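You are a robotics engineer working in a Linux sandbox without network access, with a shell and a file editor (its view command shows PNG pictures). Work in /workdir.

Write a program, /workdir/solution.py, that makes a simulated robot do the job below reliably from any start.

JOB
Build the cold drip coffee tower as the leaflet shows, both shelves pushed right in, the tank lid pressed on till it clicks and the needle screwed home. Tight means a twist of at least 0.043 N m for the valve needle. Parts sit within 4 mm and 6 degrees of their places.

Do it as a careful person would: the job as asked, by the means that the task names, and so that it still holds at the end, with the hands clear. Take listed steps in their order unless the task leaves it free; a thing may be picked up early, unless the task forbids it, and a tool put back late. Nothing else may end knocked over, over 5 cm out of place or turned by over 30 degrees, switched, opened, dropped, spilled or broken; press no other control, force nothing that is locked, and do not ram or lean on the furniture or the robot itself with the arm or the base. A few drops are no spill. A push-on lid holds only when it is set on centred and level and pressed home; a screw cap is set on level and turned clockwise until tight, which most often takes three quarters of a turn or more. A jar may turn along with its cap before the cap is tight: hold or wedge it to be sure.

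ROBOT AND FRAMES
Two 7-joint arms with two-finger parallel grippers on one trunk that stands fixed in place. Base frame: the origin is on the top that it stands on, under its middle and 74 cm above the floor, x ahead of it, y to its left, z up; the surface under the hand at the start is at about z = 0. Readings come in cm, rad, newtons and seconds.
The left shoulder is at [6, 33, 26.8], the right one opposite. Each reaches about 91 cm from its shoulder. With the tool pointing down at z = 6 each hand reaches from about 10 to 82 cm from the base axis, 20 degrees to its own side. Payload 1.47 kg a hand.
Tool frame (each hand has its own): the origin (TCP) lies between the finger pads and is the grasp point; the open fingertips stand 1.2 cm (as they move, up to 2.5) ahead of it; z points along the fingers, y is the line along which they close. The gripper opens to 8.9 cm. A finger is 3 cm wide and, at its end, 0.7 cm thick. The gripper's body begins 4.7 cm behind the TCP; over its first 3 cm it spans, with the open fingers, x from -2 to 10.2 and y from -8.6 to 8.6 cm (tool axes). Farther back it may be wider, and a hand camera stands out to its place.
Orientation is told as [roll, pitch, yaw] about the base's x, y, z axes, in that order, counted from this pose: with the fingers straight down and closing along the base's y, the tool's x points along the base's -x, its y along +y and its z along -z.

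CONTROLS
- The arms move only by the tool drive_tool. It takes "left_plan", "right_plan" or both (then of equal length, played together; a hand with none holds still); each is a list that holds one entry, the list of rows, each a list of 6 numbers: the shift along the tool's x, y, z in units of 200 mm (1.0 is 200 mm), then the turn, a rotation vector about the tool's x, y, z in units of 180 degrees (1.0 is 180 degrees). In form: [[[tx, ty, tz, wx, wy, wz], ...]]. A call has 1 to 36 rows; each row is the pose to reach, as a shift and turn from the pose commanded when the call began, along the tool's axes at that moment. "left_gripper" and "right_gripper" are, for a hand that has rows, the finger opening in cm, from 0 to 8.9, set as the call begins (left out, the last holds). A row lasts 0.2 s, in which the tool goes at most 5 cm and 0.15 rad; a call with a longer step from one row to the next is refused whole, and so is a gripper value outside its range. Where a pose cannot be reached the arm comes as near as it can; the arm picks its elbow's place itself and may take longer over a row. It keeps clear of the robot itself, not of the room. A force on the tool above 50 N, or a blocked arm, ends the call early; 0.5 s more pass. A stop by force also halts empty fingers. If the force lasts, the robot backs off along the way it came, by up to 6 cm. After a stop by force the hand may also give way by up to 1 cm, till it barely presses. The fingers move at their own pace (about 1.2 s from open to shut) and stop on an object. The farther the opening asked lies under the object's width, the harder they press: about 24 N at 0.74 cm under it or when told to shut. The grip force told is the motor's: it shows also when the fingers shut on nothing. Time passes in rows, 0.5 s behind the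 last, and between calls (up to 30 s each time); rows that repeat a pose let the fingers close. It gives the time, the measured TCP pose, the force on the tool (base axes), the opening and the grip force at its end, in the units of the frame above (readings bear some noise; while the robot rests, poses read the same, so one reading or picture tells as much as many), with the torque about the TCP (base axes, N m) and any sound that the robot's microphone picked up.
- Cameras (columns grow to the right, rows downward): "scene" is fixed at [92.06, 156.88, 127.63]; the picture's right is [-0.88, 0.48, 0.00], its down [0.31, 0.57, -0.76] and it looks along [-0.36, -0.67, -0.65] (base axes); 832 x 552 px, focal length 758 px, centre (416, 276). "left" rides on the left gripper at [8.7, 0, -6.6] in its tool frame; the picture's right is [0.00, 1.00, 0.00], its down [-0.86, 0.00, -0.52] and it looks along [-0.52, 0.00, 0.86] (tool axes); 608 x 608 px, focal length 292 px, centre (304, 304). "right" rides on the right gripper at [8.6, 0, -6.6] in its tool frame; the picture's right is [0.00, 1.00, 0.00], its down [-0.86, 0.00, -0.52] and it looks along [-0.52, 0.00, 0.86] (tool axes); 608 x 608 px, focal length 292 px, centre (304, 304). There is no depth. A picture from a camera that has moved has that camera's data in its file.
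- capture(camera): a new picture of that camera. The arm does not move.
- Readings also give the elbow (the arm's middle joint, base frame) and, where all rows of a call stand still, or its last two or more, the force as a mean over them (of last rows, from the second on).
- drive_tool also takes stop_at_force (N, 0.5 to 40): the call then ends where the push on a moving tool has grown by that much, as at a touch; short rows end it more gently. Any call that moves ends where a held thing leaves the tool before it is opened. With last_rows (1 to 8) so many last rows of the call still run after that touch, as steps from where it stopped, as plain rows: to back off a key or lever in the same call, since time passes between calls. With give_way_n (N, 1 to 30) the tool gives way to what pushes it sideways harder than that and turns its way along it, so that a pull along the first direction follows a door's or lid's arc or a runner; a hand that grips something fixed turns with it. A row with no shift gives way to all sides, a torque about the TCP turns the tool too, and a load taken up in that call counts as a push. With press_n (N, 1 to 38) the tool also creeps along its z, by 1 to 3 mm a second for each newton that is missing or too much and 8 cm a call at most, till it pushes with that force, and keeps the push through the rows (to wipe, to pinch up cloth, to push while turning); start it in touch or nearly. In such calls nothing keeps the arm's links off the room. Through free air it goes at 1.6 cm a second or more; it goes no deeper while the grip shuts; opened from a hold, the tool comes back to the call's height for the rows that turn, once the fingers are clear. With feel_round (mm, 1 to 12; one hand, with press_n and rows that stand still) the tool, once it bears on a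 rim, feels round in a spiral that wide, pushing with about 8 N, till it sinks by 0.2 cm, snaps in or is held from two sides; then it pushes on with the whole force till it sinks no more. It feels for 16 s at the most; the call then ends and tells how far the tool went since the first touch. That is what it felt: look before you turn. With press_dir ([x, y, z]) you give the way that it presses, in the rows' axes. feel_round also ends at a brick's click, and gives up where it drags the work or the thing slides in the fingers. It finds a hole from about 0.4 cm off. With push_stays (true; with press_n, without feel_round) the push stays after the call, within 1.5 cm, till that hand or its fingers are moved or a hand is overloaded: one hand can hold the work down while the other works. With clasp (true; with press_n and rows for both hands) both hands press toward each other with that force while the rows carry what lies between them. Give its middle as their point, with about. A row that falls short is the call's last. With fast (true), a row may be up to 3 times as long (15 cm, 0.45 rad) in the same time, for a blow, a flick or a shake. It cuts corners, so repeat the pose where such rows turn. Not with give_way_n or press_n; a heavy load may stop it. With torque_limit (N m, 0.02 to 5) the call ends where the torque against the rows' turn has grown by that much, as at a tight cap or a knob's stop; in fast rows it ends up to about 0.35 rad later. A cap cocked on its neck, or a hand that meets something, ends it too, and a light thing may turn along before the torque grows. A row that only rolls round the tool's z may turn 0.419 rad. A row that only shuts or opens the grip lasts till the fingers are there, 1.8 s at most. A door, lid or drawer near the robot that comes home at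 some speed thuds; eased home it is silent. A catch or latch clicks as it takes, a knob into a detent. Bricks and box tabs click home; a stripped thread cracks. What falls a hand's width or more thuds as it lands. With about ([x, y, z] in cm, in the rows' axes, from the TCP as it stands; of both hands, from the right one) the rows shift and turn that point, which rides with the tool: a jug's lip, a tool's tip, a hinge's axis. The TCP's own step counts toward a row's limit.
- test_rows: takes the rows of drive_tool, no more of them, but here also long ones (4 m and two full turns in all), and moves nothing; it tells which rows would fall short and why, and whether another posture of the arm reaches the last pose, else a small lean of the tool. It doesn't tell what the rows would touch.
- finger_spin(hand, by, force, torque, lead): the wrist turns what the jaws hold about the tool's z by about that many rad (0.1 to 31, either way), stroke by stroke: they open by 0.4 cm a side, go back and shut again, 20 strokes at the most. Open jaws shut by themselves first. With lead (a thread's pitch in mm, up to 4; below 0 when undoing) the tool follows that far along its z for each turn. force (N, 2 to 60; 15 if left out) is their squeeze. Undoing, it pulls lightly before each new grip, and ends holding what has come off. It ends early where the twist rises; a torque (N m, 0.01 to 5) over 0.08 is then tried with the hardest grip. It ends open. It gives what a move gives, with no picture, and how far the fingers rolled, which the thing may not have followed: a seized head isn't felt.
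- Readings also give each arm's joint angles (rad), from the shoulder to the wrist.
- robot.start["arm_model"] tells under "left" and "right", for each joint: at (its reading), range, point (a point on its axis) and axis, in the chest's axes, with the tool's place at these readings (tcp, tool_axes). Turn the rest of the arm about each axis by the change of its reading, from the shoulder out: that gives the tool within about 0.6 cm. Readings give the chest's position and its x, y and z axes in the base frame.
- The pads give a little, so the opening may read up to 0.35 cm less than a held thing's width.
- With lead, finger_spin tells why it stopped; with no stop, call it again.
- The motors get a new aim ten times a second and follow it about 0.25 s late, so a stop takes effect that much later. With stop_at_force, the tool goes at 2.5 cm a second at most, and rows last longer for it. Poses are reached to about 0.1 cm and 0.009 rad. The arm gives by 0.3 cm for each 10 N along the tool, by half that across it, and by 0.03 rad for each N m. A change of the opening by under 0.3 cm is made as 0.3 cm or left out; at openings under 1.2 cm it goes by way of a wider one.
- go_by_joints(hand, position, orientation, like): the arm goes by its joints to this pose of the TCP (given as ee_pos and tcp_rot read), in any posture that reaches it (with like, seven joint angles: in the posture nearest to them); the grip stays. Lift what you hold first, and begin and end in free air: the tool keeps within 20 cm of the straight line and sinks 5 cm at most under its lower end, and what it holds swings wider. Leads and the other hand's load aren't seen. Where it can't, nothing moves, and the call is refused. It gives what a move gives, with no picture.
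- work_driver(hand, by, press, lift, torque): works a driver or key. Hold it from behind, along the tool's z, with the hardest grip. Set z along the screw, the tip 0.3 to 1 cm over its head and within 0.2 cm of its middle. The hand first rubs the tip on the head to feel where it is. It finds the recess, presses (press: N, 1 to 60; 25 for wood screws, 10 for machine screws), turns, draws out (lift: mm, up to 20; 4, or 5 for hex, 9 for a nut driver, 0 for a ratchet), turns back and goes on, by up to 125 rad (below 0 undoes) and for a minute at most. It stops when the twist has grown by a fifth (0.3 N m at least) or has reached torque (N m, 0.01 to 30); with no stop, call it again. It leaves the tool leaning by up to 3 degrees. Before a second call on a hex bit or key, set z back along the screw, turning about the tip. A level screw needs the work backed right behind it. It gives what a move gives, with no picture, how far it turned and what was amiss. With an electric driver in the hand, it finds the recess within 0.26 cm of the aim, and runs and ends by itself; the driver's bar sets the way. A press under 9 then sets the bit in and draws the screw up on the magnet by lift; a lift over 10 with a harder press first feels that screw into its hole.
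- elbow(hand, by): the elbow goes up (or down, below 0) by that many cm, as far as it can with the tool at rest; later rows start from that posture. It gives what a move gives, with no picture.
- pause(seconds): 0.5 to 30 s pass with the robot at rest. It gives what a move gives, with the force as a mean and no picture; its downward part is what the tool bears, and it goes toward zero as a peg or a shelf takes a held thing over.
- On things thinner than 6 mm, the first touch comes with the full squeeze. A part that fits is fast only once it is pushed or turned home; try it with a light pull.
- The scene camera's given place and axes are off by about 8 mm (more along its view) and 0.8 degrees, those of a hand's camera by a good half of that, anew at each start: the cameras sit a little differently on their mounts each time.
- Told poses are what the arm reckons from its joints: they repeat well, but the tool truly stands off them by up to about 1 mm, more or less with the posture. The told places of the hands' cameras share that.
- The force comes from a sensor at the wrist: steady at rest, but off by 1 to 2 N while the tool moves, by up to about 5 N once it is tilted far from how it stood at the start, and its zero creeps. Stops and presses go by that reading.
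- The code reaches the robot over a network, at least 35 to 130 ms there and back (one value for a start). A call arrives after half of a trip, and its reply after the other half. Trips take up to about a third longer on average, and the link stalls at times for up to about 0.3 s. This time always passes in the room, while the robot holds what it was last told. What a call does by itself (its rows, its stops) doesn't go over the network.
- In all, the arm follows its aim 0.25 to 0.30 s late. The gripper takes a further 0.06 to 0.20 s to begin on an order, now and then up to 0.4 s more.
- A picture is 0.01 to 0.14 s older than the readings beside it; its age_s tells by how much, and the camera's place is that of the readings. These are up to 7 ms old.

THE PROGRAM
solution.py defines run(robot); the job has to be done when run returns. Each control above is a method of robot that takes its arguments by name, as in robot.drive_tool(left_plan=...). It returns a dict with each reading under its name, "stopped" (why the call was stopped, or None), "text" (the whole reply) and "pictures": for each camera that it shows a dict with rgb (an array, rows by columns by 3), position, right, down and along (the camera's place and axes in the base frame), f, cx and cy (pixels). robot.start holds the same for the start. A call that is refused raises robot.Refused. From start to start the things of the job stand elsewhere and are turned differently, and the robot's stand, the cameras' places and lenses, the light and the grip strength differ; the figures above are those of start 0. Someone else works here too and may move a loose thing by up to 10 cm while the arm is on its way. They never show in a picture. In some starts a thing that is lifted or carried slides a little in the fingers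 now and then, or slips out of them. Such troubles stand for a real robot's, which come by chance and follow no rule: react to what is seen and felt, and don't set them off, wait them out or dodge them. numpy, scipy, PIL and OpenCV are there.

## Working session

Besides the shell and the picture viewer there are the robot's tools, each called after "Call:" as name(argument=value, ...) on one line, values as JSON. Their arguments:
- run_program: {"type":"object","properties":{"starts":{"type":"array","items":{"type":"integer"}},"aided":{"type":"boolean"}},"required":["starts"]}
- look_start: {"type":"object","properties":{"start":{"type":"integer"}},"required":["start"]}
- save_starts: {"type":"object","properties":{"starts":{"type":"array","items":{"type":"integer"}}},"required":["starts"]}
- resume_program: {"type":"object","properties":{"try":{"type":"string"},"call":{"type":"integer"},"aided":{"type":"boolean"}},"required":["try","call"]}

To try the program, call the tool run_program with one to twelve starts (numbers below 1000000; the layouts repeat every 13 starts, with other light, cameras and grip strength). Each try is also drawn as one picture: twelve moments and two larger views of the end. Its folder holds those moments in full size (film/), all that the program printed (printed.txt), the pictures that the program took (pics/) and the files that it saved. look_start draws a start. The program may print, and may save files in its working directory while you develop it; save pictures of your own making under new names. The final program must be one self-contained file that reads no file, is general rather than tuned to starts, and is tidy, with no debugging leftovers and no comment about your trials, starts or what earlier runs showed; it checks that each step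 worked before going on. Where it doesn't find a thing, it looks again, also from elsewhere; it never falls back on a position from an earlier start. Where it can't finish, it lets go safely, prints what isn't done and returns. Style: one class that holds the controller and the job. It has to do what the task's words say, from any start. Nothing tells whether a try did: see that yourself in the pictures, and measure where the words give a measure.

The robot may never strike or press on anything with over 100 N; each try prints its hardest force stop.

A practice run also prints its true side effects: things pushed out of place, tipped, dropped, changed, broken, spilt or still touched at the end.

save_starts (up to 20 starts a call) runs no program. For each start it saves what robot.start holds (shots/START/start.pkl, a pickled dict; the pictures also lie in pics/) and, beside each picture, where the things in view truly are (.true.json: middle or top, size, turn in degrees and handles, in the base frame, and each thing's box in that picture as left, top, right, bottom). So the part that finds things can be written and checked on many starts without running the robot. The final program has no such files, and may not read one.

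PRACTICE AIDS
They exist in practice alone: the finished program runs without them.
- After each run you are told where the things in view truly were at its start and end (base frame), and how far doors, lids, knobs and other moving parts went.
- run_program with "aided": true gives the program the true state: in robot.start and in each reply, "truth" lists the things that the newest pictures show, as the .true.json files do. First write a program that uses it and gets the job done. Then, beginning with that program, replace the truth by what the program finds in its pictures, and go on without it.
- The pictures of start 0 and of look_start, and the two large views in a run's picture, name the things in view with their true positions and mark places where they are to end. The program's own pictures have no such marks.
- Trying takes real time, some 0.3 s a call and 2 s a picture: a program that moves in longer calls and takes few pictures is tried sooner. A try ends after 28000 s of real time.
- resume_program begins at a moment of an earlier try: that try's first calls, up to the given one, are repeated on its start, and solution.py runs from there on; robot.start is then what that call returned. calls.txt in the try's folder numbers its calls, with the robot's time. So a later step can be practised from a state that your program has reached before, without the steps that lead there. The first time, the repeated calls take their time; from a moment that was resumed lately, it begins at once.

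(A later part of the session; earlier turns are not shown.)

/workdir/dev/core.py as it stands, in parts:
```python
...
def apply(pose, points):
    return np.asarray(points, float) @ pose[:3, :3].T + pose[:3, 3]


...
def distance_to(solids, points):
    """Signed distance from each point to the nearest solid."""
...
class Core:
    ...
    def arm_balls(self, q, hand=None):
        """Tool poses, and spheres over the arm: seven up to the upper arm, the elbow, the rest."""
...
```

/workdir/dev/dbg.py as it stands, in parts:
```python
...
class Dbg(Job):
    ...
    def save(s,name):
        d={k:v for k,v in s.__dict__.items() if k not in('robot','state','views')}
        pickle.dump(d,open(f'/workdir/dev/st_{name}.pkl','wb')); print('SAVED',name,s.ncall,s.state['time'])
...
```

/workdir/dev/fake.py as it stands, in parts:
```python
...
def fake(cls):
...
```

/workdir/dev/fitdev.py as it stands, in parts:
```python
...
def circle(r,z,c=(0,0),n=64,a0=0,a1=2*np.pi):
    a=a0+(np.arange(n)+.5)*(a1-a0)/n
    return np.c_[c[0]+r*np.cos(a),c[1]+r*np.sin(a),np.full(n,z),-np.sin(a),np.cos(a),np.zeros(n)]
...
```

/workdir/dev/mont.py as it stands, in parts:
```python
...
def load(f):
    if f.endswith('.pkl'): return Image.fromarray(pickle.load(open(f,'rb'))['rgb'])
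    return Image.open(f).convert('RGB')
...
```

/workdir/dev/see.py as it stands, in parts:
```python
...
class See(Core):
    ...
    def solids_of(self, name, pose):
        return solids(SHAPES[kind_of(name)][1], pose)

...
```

Call:
resume_program(try="012_start15", call=9, aided=true)

```text
start 15: the program crashed; ended at 28 s after 1 calls; force stops 0; side effects: tower leaflet is still touched; picture: runs/014_start15/film.png
truly, at the start (base frame, cm): slate base middle [30.6, 20.1, 1.3], turned 2.0 degrees; slotted upright middle [29.4, -2.9, 12.8], turned 110.0 degrees; slotted shelf middle [49.6, 17.3, 0.5], turned 8.0 degrees; slotted upright middle [27.6, 2.3, 12.8], turned 110.0 degrees; slotted shelf middle [51.3, -6.6, 0.5], turned 118.0 degrees; coffee carafe middle [39.0, 75.4, 3.6], turned 79.0 degrees; funnel ring middle [39.4, 47.5, 0.9], turned 169.0 degrees; rubber collar middle [51.3, 42.2, 0.9], turned 56.0 degrees; brew glass middle [47.1, 30.2, 3.1], turned 164.0 degrees; coffee basket middle [26.7, 33.0, 2.0], turned -71.0 degrees; shower plate middle [41.1, 39.5, 1.2], turned -30.0 degrees; drip nozzle middle [55.6, 30.1, 1.2], turned -18.0 degrees; water tank middle [30.2, 58.6, 3.6], turned 75.0 degrees; tank lid middle [52.7, 65.9, 0.8], turned -63.0 degrees; valve needle middle [36.5, 30.6, 0.8], turned 2.0 degrees; parts block middle [27.6, 2.3, 2.3], turned 110.0 degrees
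truly, at the end (base frame, cm): slate base middle [30.6, 20.1, 1.3], turned 2.0 degrees; slotted upright middle [29.4, -2.9, 12.8], turned 110.0 degrees; slotted shelf middle [49.6, 17.3, 0.5], turned 8.0 degrees; slotted upright middle [27.6, 2.3, 12.8], turned 110.0 degrees; slotted shelf middle [51.3, -6.6, 0.5], turned 118.0 degrees; coffee carafe middle [39.0, 75.4, 3.6], turned 79.0 degrees; funnel ring middle [39.4, 47.5, 0.9], turned 169.0 degrees; rubber collar middle [51.3, 42.2, 0.9], turned 56.0 degrees; brew glass middle [47.1, 30.2, 3.1], turned 164.0 degrees; coffee basket middle [26.7, 33.0, 2.0], turned -71.0 degrees; shower plate middle [41.1, 39.5, 1.2], turned -30.0 degrees; drip nozzle middle [55.6, 30.1, 1.2], turned -18.0 degrees; water tank middle [30.2, 58.6, 3.6], turned 75.0 degrees; tank lid middle [52.7, 65.9, 0.8], turned -63.0 degrees; valve needle middle [36.5, 30.6, 0.8], turned 2.0 degrees; parts block middle [27.6, 2.3, 2.3], turned 110.0 degrees
time: 27.4
left_ee_pos: [31.01, 26.76, 14.2]
left_tcp_rot: [-0.412, 0.148, -2.508]
left_ft_force: [-0.3, 0.7, 0.3]
left_torque: [-0.09, -0.05, 0.02]
left_opening: 8.89
left_gripper_force: 0.2
left_joi
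[1.817, -0.986, -1.148, 2.569, -0.909, 1.724, 1.939]
Traceback (most recent call last):
  File "solution.py", line 7, in run
    o=robot.capture(camera=c); p=o['pictures'][c]; p['q']=o['left_joint angles']; p['truth']=o['truth']; pickle.dump(p,open(c+'.pkl','wb'))
                                                          ~^^^^^^^^^^^^^^^^^^^^^
KeyError: 'left_joint angles'
```

```bash
cd /workdir/dev; ls ../runs/014_start15/pics; cat > /tmp/l.py <<'E'
import sys,json,glob; sys.path.insert(0,'/workdir/dev')
from fake import *
from PIL import Image
for st,q in ((15,[1.817, -0.986, -1.148, 2.569, -0.909, 1.724, 1.939]),(13,[2.08,-0.97,-0.73,2.61,-0.57,2.32,-2.91])):
    s=fake(Job)(st); s.hand='left'; P,arm=s.arm_balls(np.array([q])); L=s.true['leaflet']
    print(arm[0,3:9], distance_to(s.solids_of('leaflet',L),arm[0,:,:3])-arm[0,:,3], apply(L,[(-21,16.3,0),(-21,-16.3,0)]))
    if st==15: A=arm[0]; LL=L
f=glob.glob('/workdir/runs/014_start15/pics/*scene.png')[-1]; j=json.load(open(f[:-3]+'json')); im=np.array(Image.open(f).convert('RGB')); print(j)
R=np.c_[j['right'],j['down'],j['along']]; t=np.array(j['position']); Z=3
im=cv2.resize(im,None,fx=Z,fy=Z,interpolation=cv2.INTER_CUBIC)
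def pr(X): c=(np.array(X)-t)@R; return (c[:2]/c[2]*j['f']+[j['cx'],j['cy']])*Z,j['f']/c[2]*Z
for b in A[:12]:
    u,k=pr(b[:3]); cv2.circle(im,tuple(u.astype(int).tolist()),int(k*b[3]),(255,0,0),1)
cv2.polylines(im,[np.array([pr(apply(LL,(x,y,0)))[0] for x,y in((-21,16.3),(21,16.3),(21,-16.3),(-21,-16.3))]).astype(np.int32)],True,(0,0,255))
u=pr((6,38,25))[0].astype(int); Image.fromarray(im[max(0,u[1]-400):u[1]+400,max(0,u[0]-450):u[0]+450]).save('/tmp/a.png')
E
python /tmp/l.py
```

```text
014_scene.json
014_scene.png
[[ 6.01 33.   26.79  5.4 ]
 [-1.27 34.83 26.79  5.4 ]
 [ 1.8  40.86 31.16  5.4 ]
 [ 8.02 45.09 34.88  5.4 ]
 [10.48 50.77 38.92  5.2 ]
 [16.32 54.37 44.76  5.4 ]] [ 6.53  6.48  7.15  9.18  5.56  3.04  8.67 12.9  20.67 19.98 28.65 30.26 31.73 37.07 40.22 37.31 40.62 36.79] [[-3.23 45.72 26.43]
 [15.84 43.71  0.07]]
[[ 6.01 33.   26.81  5.4 ]
 [-0.54 36.66 26.81  5.4 ]
 [ 3.95 41.62 31.28  5.4 ]
 [11.03 44.04 35.09  5.4 ]
 [14.85 48.82 39.24  5.2 ]
 [19.78 50.46 46.61  5.4 ]] [ 6.38  5.51  5.46  6.95  0.89  3.09 11.07 17.25 25.6  27.73 31.89 30.25 30.63 35.62 38.69 35.   35.27 31.57] [[-2.96 42.49 26.43]
 [16.07 44.82  0.07]]
{'position': [75.97, 34.22, 112.32], 'right': [-0.0279, 0.9996, 0.0], 'down': [0.9406, 0.0263, -0.3386], 'along': [-0.3384, -0.0095, -0.9409], 'f': 756.6, 'cx': 416.0, 'cy': 276.0, 'age_s': 0.09}
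```

```bash
cd /workdir; ls -la . dev runs; wc -l dev/*.py; cat dev/core.py
```

```text
.:
total 32
drwxr-xr-x  7 agent agent 4096 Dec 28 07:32 .
drwxr-xr-x 22 root  root  4096 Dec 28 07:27 ..
drwxr-xr-x  3 agent agent 4096 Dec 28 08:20 dev
drwxr-xr-x  2 agent agent 4096 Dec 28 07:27 pics
drwxr-xr-x 26 agent agent 4096 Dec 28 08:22 runs
drwxr-xr-x 33 agent agent 4096 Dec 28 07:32 shots
-rw-r--r--  1 agent agent  332 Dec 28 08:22 solution.py
drwxr-xr-x  3 agent agent 4096 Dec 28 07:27 start0

dev:
total 148
drwxr-xr-x 3 agent agent  4096 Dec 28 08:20 .
drwxr-xr-x 7 agent agent  4096 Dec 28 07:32 ..
drwxr-xr-x 2 agent agent  4096 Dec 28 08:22 __pycache__
-rw-r--r-- 1 agent agent  1426 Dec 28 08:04 cal.py
-rw-r--r-- 1 agent agent 19070 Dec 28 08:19 core.py
-rw-r--r-- 1 agent agent  2520 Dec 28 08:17 dbg.py
-rw-r--r-- 1 agent agent  4712 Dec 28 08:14 exp.py
-rw-r--r-- 1 agent agent  2527 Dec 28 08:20 fake.py
-rw-r--r-- 1 agent agent  4721 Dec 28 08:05 fitdev.py
-rw-r--r-- 1 agent agent  8233 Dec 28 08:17 job.py
-rw-r--r-- 1 agent agent 32612 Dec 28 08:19 layouts.pkl
-rw-r--r-- 1 agent agent  6071 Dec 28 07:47 lib.py
-rw-r--r-- 1 agent agent   733 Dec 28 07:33 mont.py
-rw-r--r-- 1 agent agent  2440 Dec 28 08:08 mounts011.pkl
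-rw-r--r-- 1 agent agent  2078 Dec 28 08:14 offline.py
-rw-r--r-- 1 agent agent   680 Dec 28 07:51 ortho.py
-rw-r--r-- 1 agent agent 19239 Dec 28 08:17 see.py

runs:
total 104
drwxr-xr-x 26 agent agent 4096 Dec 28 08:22 .
drwxr-xr-x  7 agent agent 4096 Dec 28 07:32 ..
drwxr-xr-x  3 agent agent 4096 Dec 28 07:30 002_start6
drwxr-xr-x  4 agent agent 4096 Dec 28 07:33 004_start7
drwxr-xr-x  4 agent agent 4096 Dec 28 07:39 005_start0
drwxr-xr-x  4 agent agent 4096 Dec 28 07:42 006_start0
drwxr-xr-x  4 agent agent 4096 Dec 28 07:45 007_start0
drwxr-xr-x  4 agent agent 4096 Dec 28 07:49 008_start10
drwxr-xr-x  4 agent agent 4096 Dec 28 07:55 009_start10
drwxr-xr-x  4 agent agent 4096 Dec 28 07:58 010_start10
drwxr-xr-x  4 agent agent 4096 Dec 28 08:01 011_start13
drwxr-xr-x  4 agent agent 4096 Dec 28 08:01 011_start14
drwxr-xr-x  4 agent agent 4096 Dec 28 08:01 011_start15
drwxr-xr-x  4 agent agent 4096 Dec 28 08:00 011_start16
drwxr-xr-x  4 agent agent 4096 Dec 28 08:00 011_start17
drwxr-xr-x  4 agent agent 4096 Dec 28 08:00 011_start18
drwxr-xr-x  4 agent agent 4096 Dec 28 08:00 011_start19
drwxr-xr-x  4 agent agent 4096 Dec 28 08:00 011_start20
drwxr-xr-x  4 agent agent 4096 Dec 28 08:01 011_start21
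drwxr-xr-x  4 agent agent 4096 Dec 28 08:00 011_start22
drwxr-xr-x  4 agent agent 4096 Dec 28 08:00 011_start23
drwxr-xr-x  4 agent agent 4096 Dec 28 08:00 011_start24
drwxr-xr-x  4 agent agent 4096 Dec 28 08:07 012_start13
drwxr-xr-x  4 agent agent 4096 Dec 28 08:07 012_start15
drwxr-xr-x  4 agent agent 4096 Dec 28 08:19 013_start10
drwxr-xr-x  4 agent agent 4096 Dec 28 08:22 014_start15
   26 dev/cal.py
  388 dev/core.py
   40 dev/dbg.py
   73 dev/exp.py
   41 dev/fake.py
   78 dev/fitdev.py
  173 dev/job.py
  105 dev/lib.py
   14 dev/mont.py
   36 dev/offline.py
   11 dev/ortho.py
  338 dev/see.py
 1323 total
import numpy as np
from scipy.spatial import ConvexHull
from scipy.spatial.transform import Rotation

UP = np.array([0.0, 0.0, 1.0])
TOOL_DOWN = np.diag([-1.0, 1.0, -1.0])
HANDS = ("left", "right")
FULL_OPEN = 8.9
JOINT_BOUNDS = np.array([(-2.6, -1.15, -1.7, 0.5, -2.0, -0.6, -3.2), (2.6, 1.7, 1.7, 3.1, 2.0, 2.8, 3.2)])

MAST = np.array([(0, 0, 3, 6.0), (0, 0, 10, 5.0), (-9, 0, 11, 3.5)]
                + [(-1 - 19 * t, 0, 12 + 76 * t, 3.0) for t in np.linspace(0, 1.2, 20)])


class Trouble(Exception):
    """A step did not work out."""


def unit(v):
    v = np.asarray(v, float)
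    return v / np.linalg.norm(v, axis=-1, keepdims=True)


def heading(angle):
    return np.array([np.cos(angle), np.sin(angle), 0.0])


def frame(position=(0, 0, 0), rotation=np.eye(3)):
    pose = np.eye(4)
    pose[:3, :3], pose[:3, 3] = rotation, position
    return pose


def spin(axis, angle):
    return Rotation.from_euler(axis, angle).as_matrix()


def standing(position, yaw=0.0):
    return frame(position, spin("z", yaw))


def tool_pose(position, yaw, lean=0.0):
    """Fingers down, the camera toward yaw + pi; a positive lean lifts the camera's side."""
    return frame(position, spin("z", yaw) @ spin("y", lean) @ TOOL_DOWN)


def shifted(pose, offset):
    return frame(offset) @ pose


def apply(pose, points):
    return np.asarray(points, float) @ pose[:3, :3].T + pose[:3, 3]


def yaw_of(pose):
    return np.arctan2(pose[1, 0], pose[0, 0])


def tip_length(opening):
    """How far the fingertips stand ahead of the TCP."""
    return np.sqrt(5.5 ** 2 - (opening / 2 - 0.9) ** 2) - 3.0


def hand_balls(opening):
    """Spheres (x, y, z, radius) that cover the hand, in the tool frame."""
    half, tip = opening / 2, tip_length(opening)
    side = [(x, half + 0.45, tip - 0.6, 0.6) for x in (-0.95, 0, 0.95)]
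    side += [(x, half + 0.75, tip - z, 0.85) for x in (-0.7, 0.7) for z in (1.8, 3.2, 4.6)]
    side += [(0, half + 2.5, tip - 6, 1.2), (0, 4.5 + 0.72 * half, -4.7 - 0.4 * half, 1.2),
             (0, 3, -6.8, 2.5), (0, 2.1, -10, 3.1)]
    middle = [(0, 0, -6.8, 2.5), (0, 0, -13.5, 4.4), (9.1, 0, -7.7, 2.0),
              (6.6, 0, -9.6, 0.9), (4.9, 0, -10.7, 0.9)]
    return np.array(side + [(x, -y, z, r) for x, y, z, r in side] + middle)


def solid(pose, centre, half, radius=0.0):
    """A box with half sizes `half`, widened by `radius` in its x-y plane."""
    return np.r_[apply(pose, centre), pose[:3, :3].ravel(), half, radius]


def distance_to(solids, points):
    """Signed distance from each point to the nearest solid."""
    points = np.asarray(points)
    nearest = np.full(points.shape[:-1], 1e3)
    for s in solids:
        d = np.abs((points - s[:3]) @ s[3:12].reshape(3, 3)) - s[12:15]
        flat = (np.hypot(np.maximum(d[..., 0], 0), np.maximum(d[..., 1], 0))
                + np.minimum(np.maximum(d[..., 0], d[..., 1]), 0) - s[15])
        nearest = np.minimum(nearest, np.hypot(np.maximum(flat, 0), np.maximum(d[..., 2], 0))
                             + np.minimum(np.maximum(flat, d[..., 2]), 0))
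    return nearest


def ball_gap(a, b):
    """Least gap between two sets of spheres, for each posture."""
    d = np.linalg.norm(a[..., :, None, :3] - b[..., None, :, :3], axis=-1)
    return (d - a[..., :, None, 3] - b[..., None, :, 3]).min(axis=(-1, -2))


class Core:
    def __init__(self, robot):
        self.robot = robot
        self.state = dict(robot.start)
        self.rng = np.random.default_rng(0)
        self.chains = {hand: self.read_chain(hand) for hand in HANDS}
        self.aims = {hand: self.measured(hand) for hand in HANDS}
        self.hand = "left"
        self.things = {}
        self.held = None
        self.load = np.zeros((0, 4))
        self.free_spots = []
        self.room = None

    # ---- readings ----

    def call(self, control, **arguments):
        reply = getattr(self.robot, control)(**arguments)
        self.state.update(reply)
        return reply

    def reading(self, name, hand=None):
        return np.array(self.state[f"{hand or self.hand}_{name}"], float)

    def measured(self, hand=None):
        turn = Rotation.from_euler("xyz", self.reading("tcp_rot", hand)).as_matrix()
        return frame(self.reading("ee_pos", hand), turn @ TOOL_DOWN)

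    @property
    def aim(self):
        return self.aims[self.hand]

    # ---- kinematics ----

    def read_chain(self, hand):
        model = self.state["arm_model"][hand]
        chest = frame(self.state["chest position"], np.transpose(self.state["chest axes"]))
        axes = unit(model["axis"]) @ chest[:3, :3].T
        tool = frame(model["tcp"], Rotation.from_matrix(np.transpose(model["tool_axes"])).as_matrix())
        low, high = np.clip(np.transpose(model["range"]), *JOINT_BOUNDS)
        return dict(at=np.array(model["at"]), low=low, high=high, axes=axes, tool=chest @ tool,
                    points=apply(chest, model["point"]), side=np.sign(axes[0, 2]),
                    cross=np.cross(np.eye(3), axes[:, None]))

    def forward(self, q, hand=None):
        """Tool poses, joint points and joint axes for an array of postures."""
        chain = self.chains[hand or self.hand]
        change = (np.atleast_2d(q) - chain["at"])[..., None, None]
        cross = chain["cross"]
        turns = np.eye(3) + np.sin(change) * cross + (1 - np.cos(change)) * (cross @ cross)
        pose = np.tile(np.eye(4), (len(turns), 1, 1))
        points, axes = np.zeros((2, len(turns), 7, 3))
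        for j in range(7):
            points[:, j] = pose[:, :3, :3] @ chain["points"][j] + pose[:, :3, 3]
            axes[:, j] = pose[:, :3, :3] @ chain["axes"][j]
            pose[:, :3, :3] = pose[:, :3, :3] @ turns[:, j]
            pose[:, :3, 3] = points[:, j] - pose[:, :3, :3] @ chain["points"][j]
        return pose @ chain["tool"], points, axes

    def inverse(self, goals, q, rounds):
        """Moves each posture by least joint motion to its goal; tells which got there."""
        chain = self.chains[self.hand]
        q = np.array(q, float)
        for _ in range(rounds):
            poses, points, axes = self.forward(q)
            turn = Rotation.from_matrix(goals[:, :3, :3] @ poses[:, :3, :3].transpose(0, 2, 1))
            error = np.c_[(goals[:, :3, 3] - poses[:, :3, 3]) / 25, turn.as_rotvec()]
            levers = np.cross(axes, poses[:, None, :3, 3] - points) / 25
            jacobian = np.concatenate([levers, axes], axis=2)
            normal = jacobian.transpose(0, 2, 1) @ jacobian + 1e-3 * np.eye(6)
            step = (jacobian @ np.linalg.solve(normal, error[..., None]))[..., 0]
            q += step / np.maximum(1, np.abs(step).max(axis=1, keepdims=True) / 0.4)
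            q[:, 6] = (q[:, 6] + np.pi) % (2 * np.pi) - np.pi
            q[:, :6] = np.clip(q[:, :6], chain["low"][:6], chain["high"][:6])
        inside = np.all((q > chain["low"] + 0.1) & (q < chain["high"] - 0.1), axis=1)
        return q, inside & (np.linalg.norm(error, axis=1) < 4e-3)

    def arm_balls(self, q, hand=None):
        """Tool poses, and spheres over the arm: seven up to the upper arm, the elbow, the rest."""
        poses, p, a = self.forward(q, hand)
        side = self.chains[hand or self.hand]["side"]
        shoulder, upper, elbow, wrist = p[:, 0], p[:, 2] - p[:, 0], p[:, 3], p[:, 4]
        fore, back = -side * a[:, 4], -poses[:, :3, 2]
        balls = [(shoulder - 22 * UP, 5.8), (shoulder - 15 * UP, 5.2), (shoulder - 8 * UP, 5.2),
                 (shoulder, 5.4), (shoulder + 7.5 * side * a[:, 1], 5.4),
                 (shoulder + 0.27 * upper + 6 * side * a[:, 1], 5.4),
                 (shoulder + 0.5 * upper + side * a[:, 1], 5.4), (shoulder + 0.75 * upper, 5.2),
                 (elbow, 5.4), (elbow - 6.5 * side * a[:, 3], 5.4),
                 (wrist + 28 * fore - 4 * side * a[:, 3], 5.4), (wrist + 21 * fore, 5.0),
                 (wrist + 14 * fore, 5.0), (wrist + 7 * fore - 4 * side * a[:, 5], 4.5),
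                 (wrist - 5 * side * a[:, 5], 4.8), (wrist + side * a[:, 5], 4.6),
                 (poses[:, :3, 3] + 24.5 * back, 5.0), (poses[:, :3, 3] + 18.5 * back, 4.2)]
        return poses, np.stack([np.c_[c, np.full(len(c), r)] for c, r in balls], axis=1)

    # ---- keeping clear ----

    def obstacles(self, without=()):
        return [s for name, pose in self.things.items() if name not in without
                for s in self.solids_of(name, pose)]

    def carried_balls(self, poses, opening):
        local = np.vstack([hand_balls(opening), self.load])
        centres = local[:, :3] @ poses[:, :3, :3].transpose(0, 2, 1) + poses[:, None, :3, 3]
        return np.concatenate([centres, np.broadcast_to(local[:, 3:], centres.shape[:2] + (1,))], axis=2)

    def hand_gap(self, poses, opening, near=()):
        """Gap between the hand with its load and all things but those that it works on."""
        balls = self.carried_balls(poses, opening)
        return (distance_to(self.obstacles(near), balls[..., :3]) - balls[..., 3]).min(axis=1)

    def arm_gap(self, q, opening):
        """Gap between the arm and the things, the table, the walls and the rest of the robot."""
        other = HANDS[self.hand == "left"]
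        other_pose, other_arm = self.arm_balls(self.reading("joint angles", other), other)
        other_hand = hand_balls(FULL_OPEN)
        fixed = np.vstack([MAST, other_arm[0], np.c_[apply(other_pose[0], other_hand[:, :3]), other_hand[:, 3]]])
        poses, arm = self.arm_balls(q)
        outer = np.concatenate([arm[:, 12:], self.carried_balls(poses, opening)], axis=1)
        links = arm[:, 6:]
        gaps = [(distance_to(self.obstacles(), links[..., :3]) - links[..., 3]).min(axis=1) - 0.5,
                (links[..., 2] - links[..., 3]).min(axis=1) - 1,
                ball_gap(links, fixed) - 1, ball_gap(outer, fixed) - 1, ball_gap(outer, arm[:, :8])]
        if self.room is not None:
            beyond = (arm[:, 7:, :2] @ self.room[:, :2].T + self.room[:, 2]).max(axis=2)
            gaps += [3 - beyond[:, :5].max(axis=1), 10 - beyond.max(axis=1)]
        return np.min(gaps, axis=0)

    def mark_room(self):
        """The walls are unseen, so the elbows keep to the hull of places that are surely free."""
        spots = [chain["points"][0] + 11 * heading(a) for chain in self.chains.values()
                 for a in np.arange(12) * np.pi / 6]
        spots += [pose[:3, 3] for pose in self.things.values()]
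        spots += [self.robot.start[f"{hand}_ee_pos"] for hand in HANDS] + [(36, 38, 0), (36, -38, 0)]
        self.free_spots += spots
        self.room = ConvexHull(np.array(self.free_spots)[:, :2]).equations

    def choose(self, routes, opening, near=(), costs=None, least=0.3):
        """Picks the best of some routes of tool poses; gives its index and first posture."""
        routes = np.array(routes)
        count, length = routes.shape[:2]
        costs = np.zeros(count) if costs is None else np.array(costs, float)
        gaps = self.hand_gap(routes.reshape(-1, 4, 4), opening, near).reshape(count, length).min(axis=1)
        costs = costs + np.maximum(0, 2.5 - gaps) ** 2
        order = [i for i in np.argsort(costs) if gaps[i] > least]
        for first in range(0, len(order), 12):
            index = np.repeat(order[first:first + 12], 30)
            q, cost = self.postures(routes[index], opening)
            best = np.argmin(cost + costs[index])
            if np.isfinite(cost[best]):
                return index[best], q[best]
        raise Trouble("no free posture reaches there")

    def postures(self, routes, opening):
        """Tries a random posture on each route, from its last pose back to its first."""
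        chain = self.chains[self.hand]
        now = self.reading("joint angles")
        toward = routes[:, -1, :2, 3] - chain["points"][0, :2]
        spread = self.rng.choice([0.15, 0.5, 1.0], (len(routes), 1)) * [1, 0.5, 1.3, 0.3, 1.5, 0.5, 0]
        q = [0, 0.1, 0, 1.8, 0, 1.2, 0] + spread * self.rng.normal(size=(len(routes), 7))
        q[:, 0] += chain["side"] * np.arctan2(toward[:, 1], toward[:, 0])
        q[::10] = now
        q, good = self.inverse(routes[:, -1], q, 30)
        cost = np.where(good, 0.0, np.inf)
        for step in range(routes.shape[1] - 1, -1, -1):
            alive = np.flatnonzero(np.isfinite(cost))
            if not len(alive):
                break
            moved, good = self.inverse(routes[alive, step], q[alive], 6)
            gap = self.arm_gap(moved, opening)
            good &= (gap > 0.8) & (np.abs(moved - q[alive]).max(axis=1) < 1.0)
            slack = np.minimum(moved - chain["low"], chain["high"] - moved).min(axis=1)
            strain = (0.4 * np.maximum(0, 3.5 - gap) ** 2 + 8 * np.maximum(0, 0.4 - slack)
                      + 4 * np.maximum(0, 1.0 - moved[:, 3]) + 0.5 * np.abs(moved[:, [2, 4]]).sum(axis=1)
                      + 2 * np.maximum(0, 0.3 - moved[:, 5]))
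            cost[alive] = np.where(good, np.maximum(cost[alive], strain), np.inf)
            q[alive] = moved
        return q, cost + 0.15 * np.abs(q - now).sum(axis=1)

    def gaps_along(self, a, b):
        """Tool poses and gaps along the straight way between two postures."""
        q = np.linspace(a, b, int(np.abs(b - a).max() / 0.04) + 2)
        opening = float(self.reading("opening"))
        poses = self.forward(q)[0]
        balls = self.carried_balls(poses, opening)
        return q, poses, np.min([self.arm_gap(q, opening) + 1, self.hand_gap(poses, opening),
                                 (balls[..., 2] - balls[..., 3]).min(axis=1)], axis=0)

    def find_way(self, start, goal):
        """A list of postures with free straight ways between them (two growing trees)."""
        ends = [min(2.5, 0.8 * self.gaps_along(q, q)[2][0]) for q in (start, goal)]
        ups = self.forward([start, goal])[0][:, 2, :3]
        sway = np.arccos(min(1, ups[0] @ ups[1])) / 2 + (0.25 if self.held else 0.9)

        def free(a, b):
            q, poses, gaps = self.gaps_along(a, b)
            need = np.min([np.full(len(q), 2.5)] + [end + 5 * np.abs(q - at).max(axis=1)
                                                   for end, at in zip(ends, (start, goal))], axis=0)
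            return (np.all(gaps >= np.where(need > 0, need, need - 1))
                    and np.all((poses[:, 2, :3] @ ups.T).max(axis=1) > np.cos(sway)))

        def grow(tree, target, limit):
            way = min(tree, key=lambda w: np.abs(w[-1] - target).sum())
            step = target - way[-1]
            new = way[-1] + step * min(1, limit / np.abs(step).max())
            if free(way[-1], new):
                tree.append(way + [new])
                return tree[-1]
            return None

        if free(start, goal):
            return [start, goal]
        trees, spread = ([[start]], [[goal]]), np.linspace(0.2, 1, 900)[:, None]
        share = np.clip(self.rng.uniform(-0.3, 1.3, (len(spread), 1)), 0, 1)
        targets = start + (goal - start) * share
        poses = self.forward(targets)[0]
        poses[:, :3, 3] += spread * (self.rng.normal(size=(len(spread), 3)) * [14, 14, 10] + 18 * UP)
        targets, good = self.inverse(poses, targets + 0.6 * spread * self.rng.normal(size=targets.shape), 12)
        for attempt, target in enumerate(targets[good]):
            mine = grow(trees[attempt % 2], target, 1.0)
            theirs = mine and grow(trees[1 - attempt % 2], mine[-1], np.inf)
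            if theirs:
                way = theirs + mine[-2::-1] if attempt % 2 else mine + theirs[-2::-1]
                short = [0]
                while short[-1] < len(way) - 1:
                    short.append(next(j for j in range(len(way) - 1, short[-1], -1)
                                      if j == short[-1] + 1 or free(way[short[-1]], way[j])))
                return [way[j] for j in short]
        raise Trouble("no free way there")

    # ---- moving ----

    def travel(self, goal):
        """Goes to a posture by the joints, round all that is known to stand in the way."""
        way = self.find_way(self.reading("joint angles"), goal)
        legs = list(zip(way, way[1:]))
        while legs:
            a, b = legs.pop(0)
            poses = self.forward(np.linspace(a, b, 15))[0]
            path = poses[:, :3, 3]
            stray = path - np.linspace(path[0], path[-1], 15)
            if np.linalg.norm(stray, axis=1).max() > 12 or path[:, 2].min() < path[[0, -1], 2].min() - 3:
                legs[:0] = [(a, (a + b) / 2), ((a + b) / 2, b)]
                continue
            angles = Rotation.from_matrix(poses[-1, :3, :3] @ TOOL_DOWN).as_euler("xyz")
            try:
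                reply = self.call("go_by_joints", hand=self.hand, position=path[-1].tolist(),
                                  orientation=angles.tolist(), like=b.tolist())
            except self.robot.Refused as refusal:
                raise Trouble(f"the arm refused a move: {refusal}") from refusal
            self.aims[self.hand] = self.measured() if reply["stopped"] else poses[-1]
            if reply["stopped"]:
                raise Trouble(f"the arm was stopped on its way: {reply['stopped']}")

    def go(self, routes, opening, near=(), costs=None, least=0.3):
        """Goes to the first pose of the best route, and gives that route's index."""
        index, posture = self.choose(routes, opening, near, costs, least)
        self.travel(posture)
        return index

    def line(self, goal, step=3.0, opening=None, hold=0, **options):
        """Drives the tool straight to a pose; tells whether the call was stopped on the way."""
        while True:
            start = self.aim
            change = np.linalg.inv(start) @ goal
            shift, turn = change[:3, 3], Rotation.from_matrix(change[:3, :3]).as_rotvec()
            count = int(max(np.linalg.norm(shift) / step, np.linalg.norm(turn) / min(0.12, step / 10))) + 1
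            parts = np.minimum(np.arange(1, min(count + hold, 36) + 1) / count, 1)
            rows = np.outer(parts, np.r_[shift / 20, turn / np.pi])
            arguments = {f"{self.hand}_plan": [rows.tolist()], **options}
            if opening is not None:
                arguments[f"{self.hand}_gripper"] = float(opening)
            reply = self.call("drive_tool", **arguments)
            done = parts[-1]
            if "short by" in reply["text"]:
                self.aims[self.hand] = self.measured()
                raise Trouble("the tool fell short of its pose")
            if reply["stopped"]:
                if "on the row's line" not in reply["stopped"] or not shift.any():
                    self.aims[self.hand] = self.measured()
                    return True
                got = (np.linalg.inv(start) @ self.measured())[:3, 3]
                done = got @ shift / (shift @ shift)
            self.aims[self.hand] = start @ frame(shift * done, Rotation.from_rotvec(turn * done).as_matrix())
            if reply["stopped"] or done == 1:
                return bool(reply["stopped"])

    def grip(self, opening):
        self.line(self.aim, opening=opening)
        return float(self.reading("opening"))
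```

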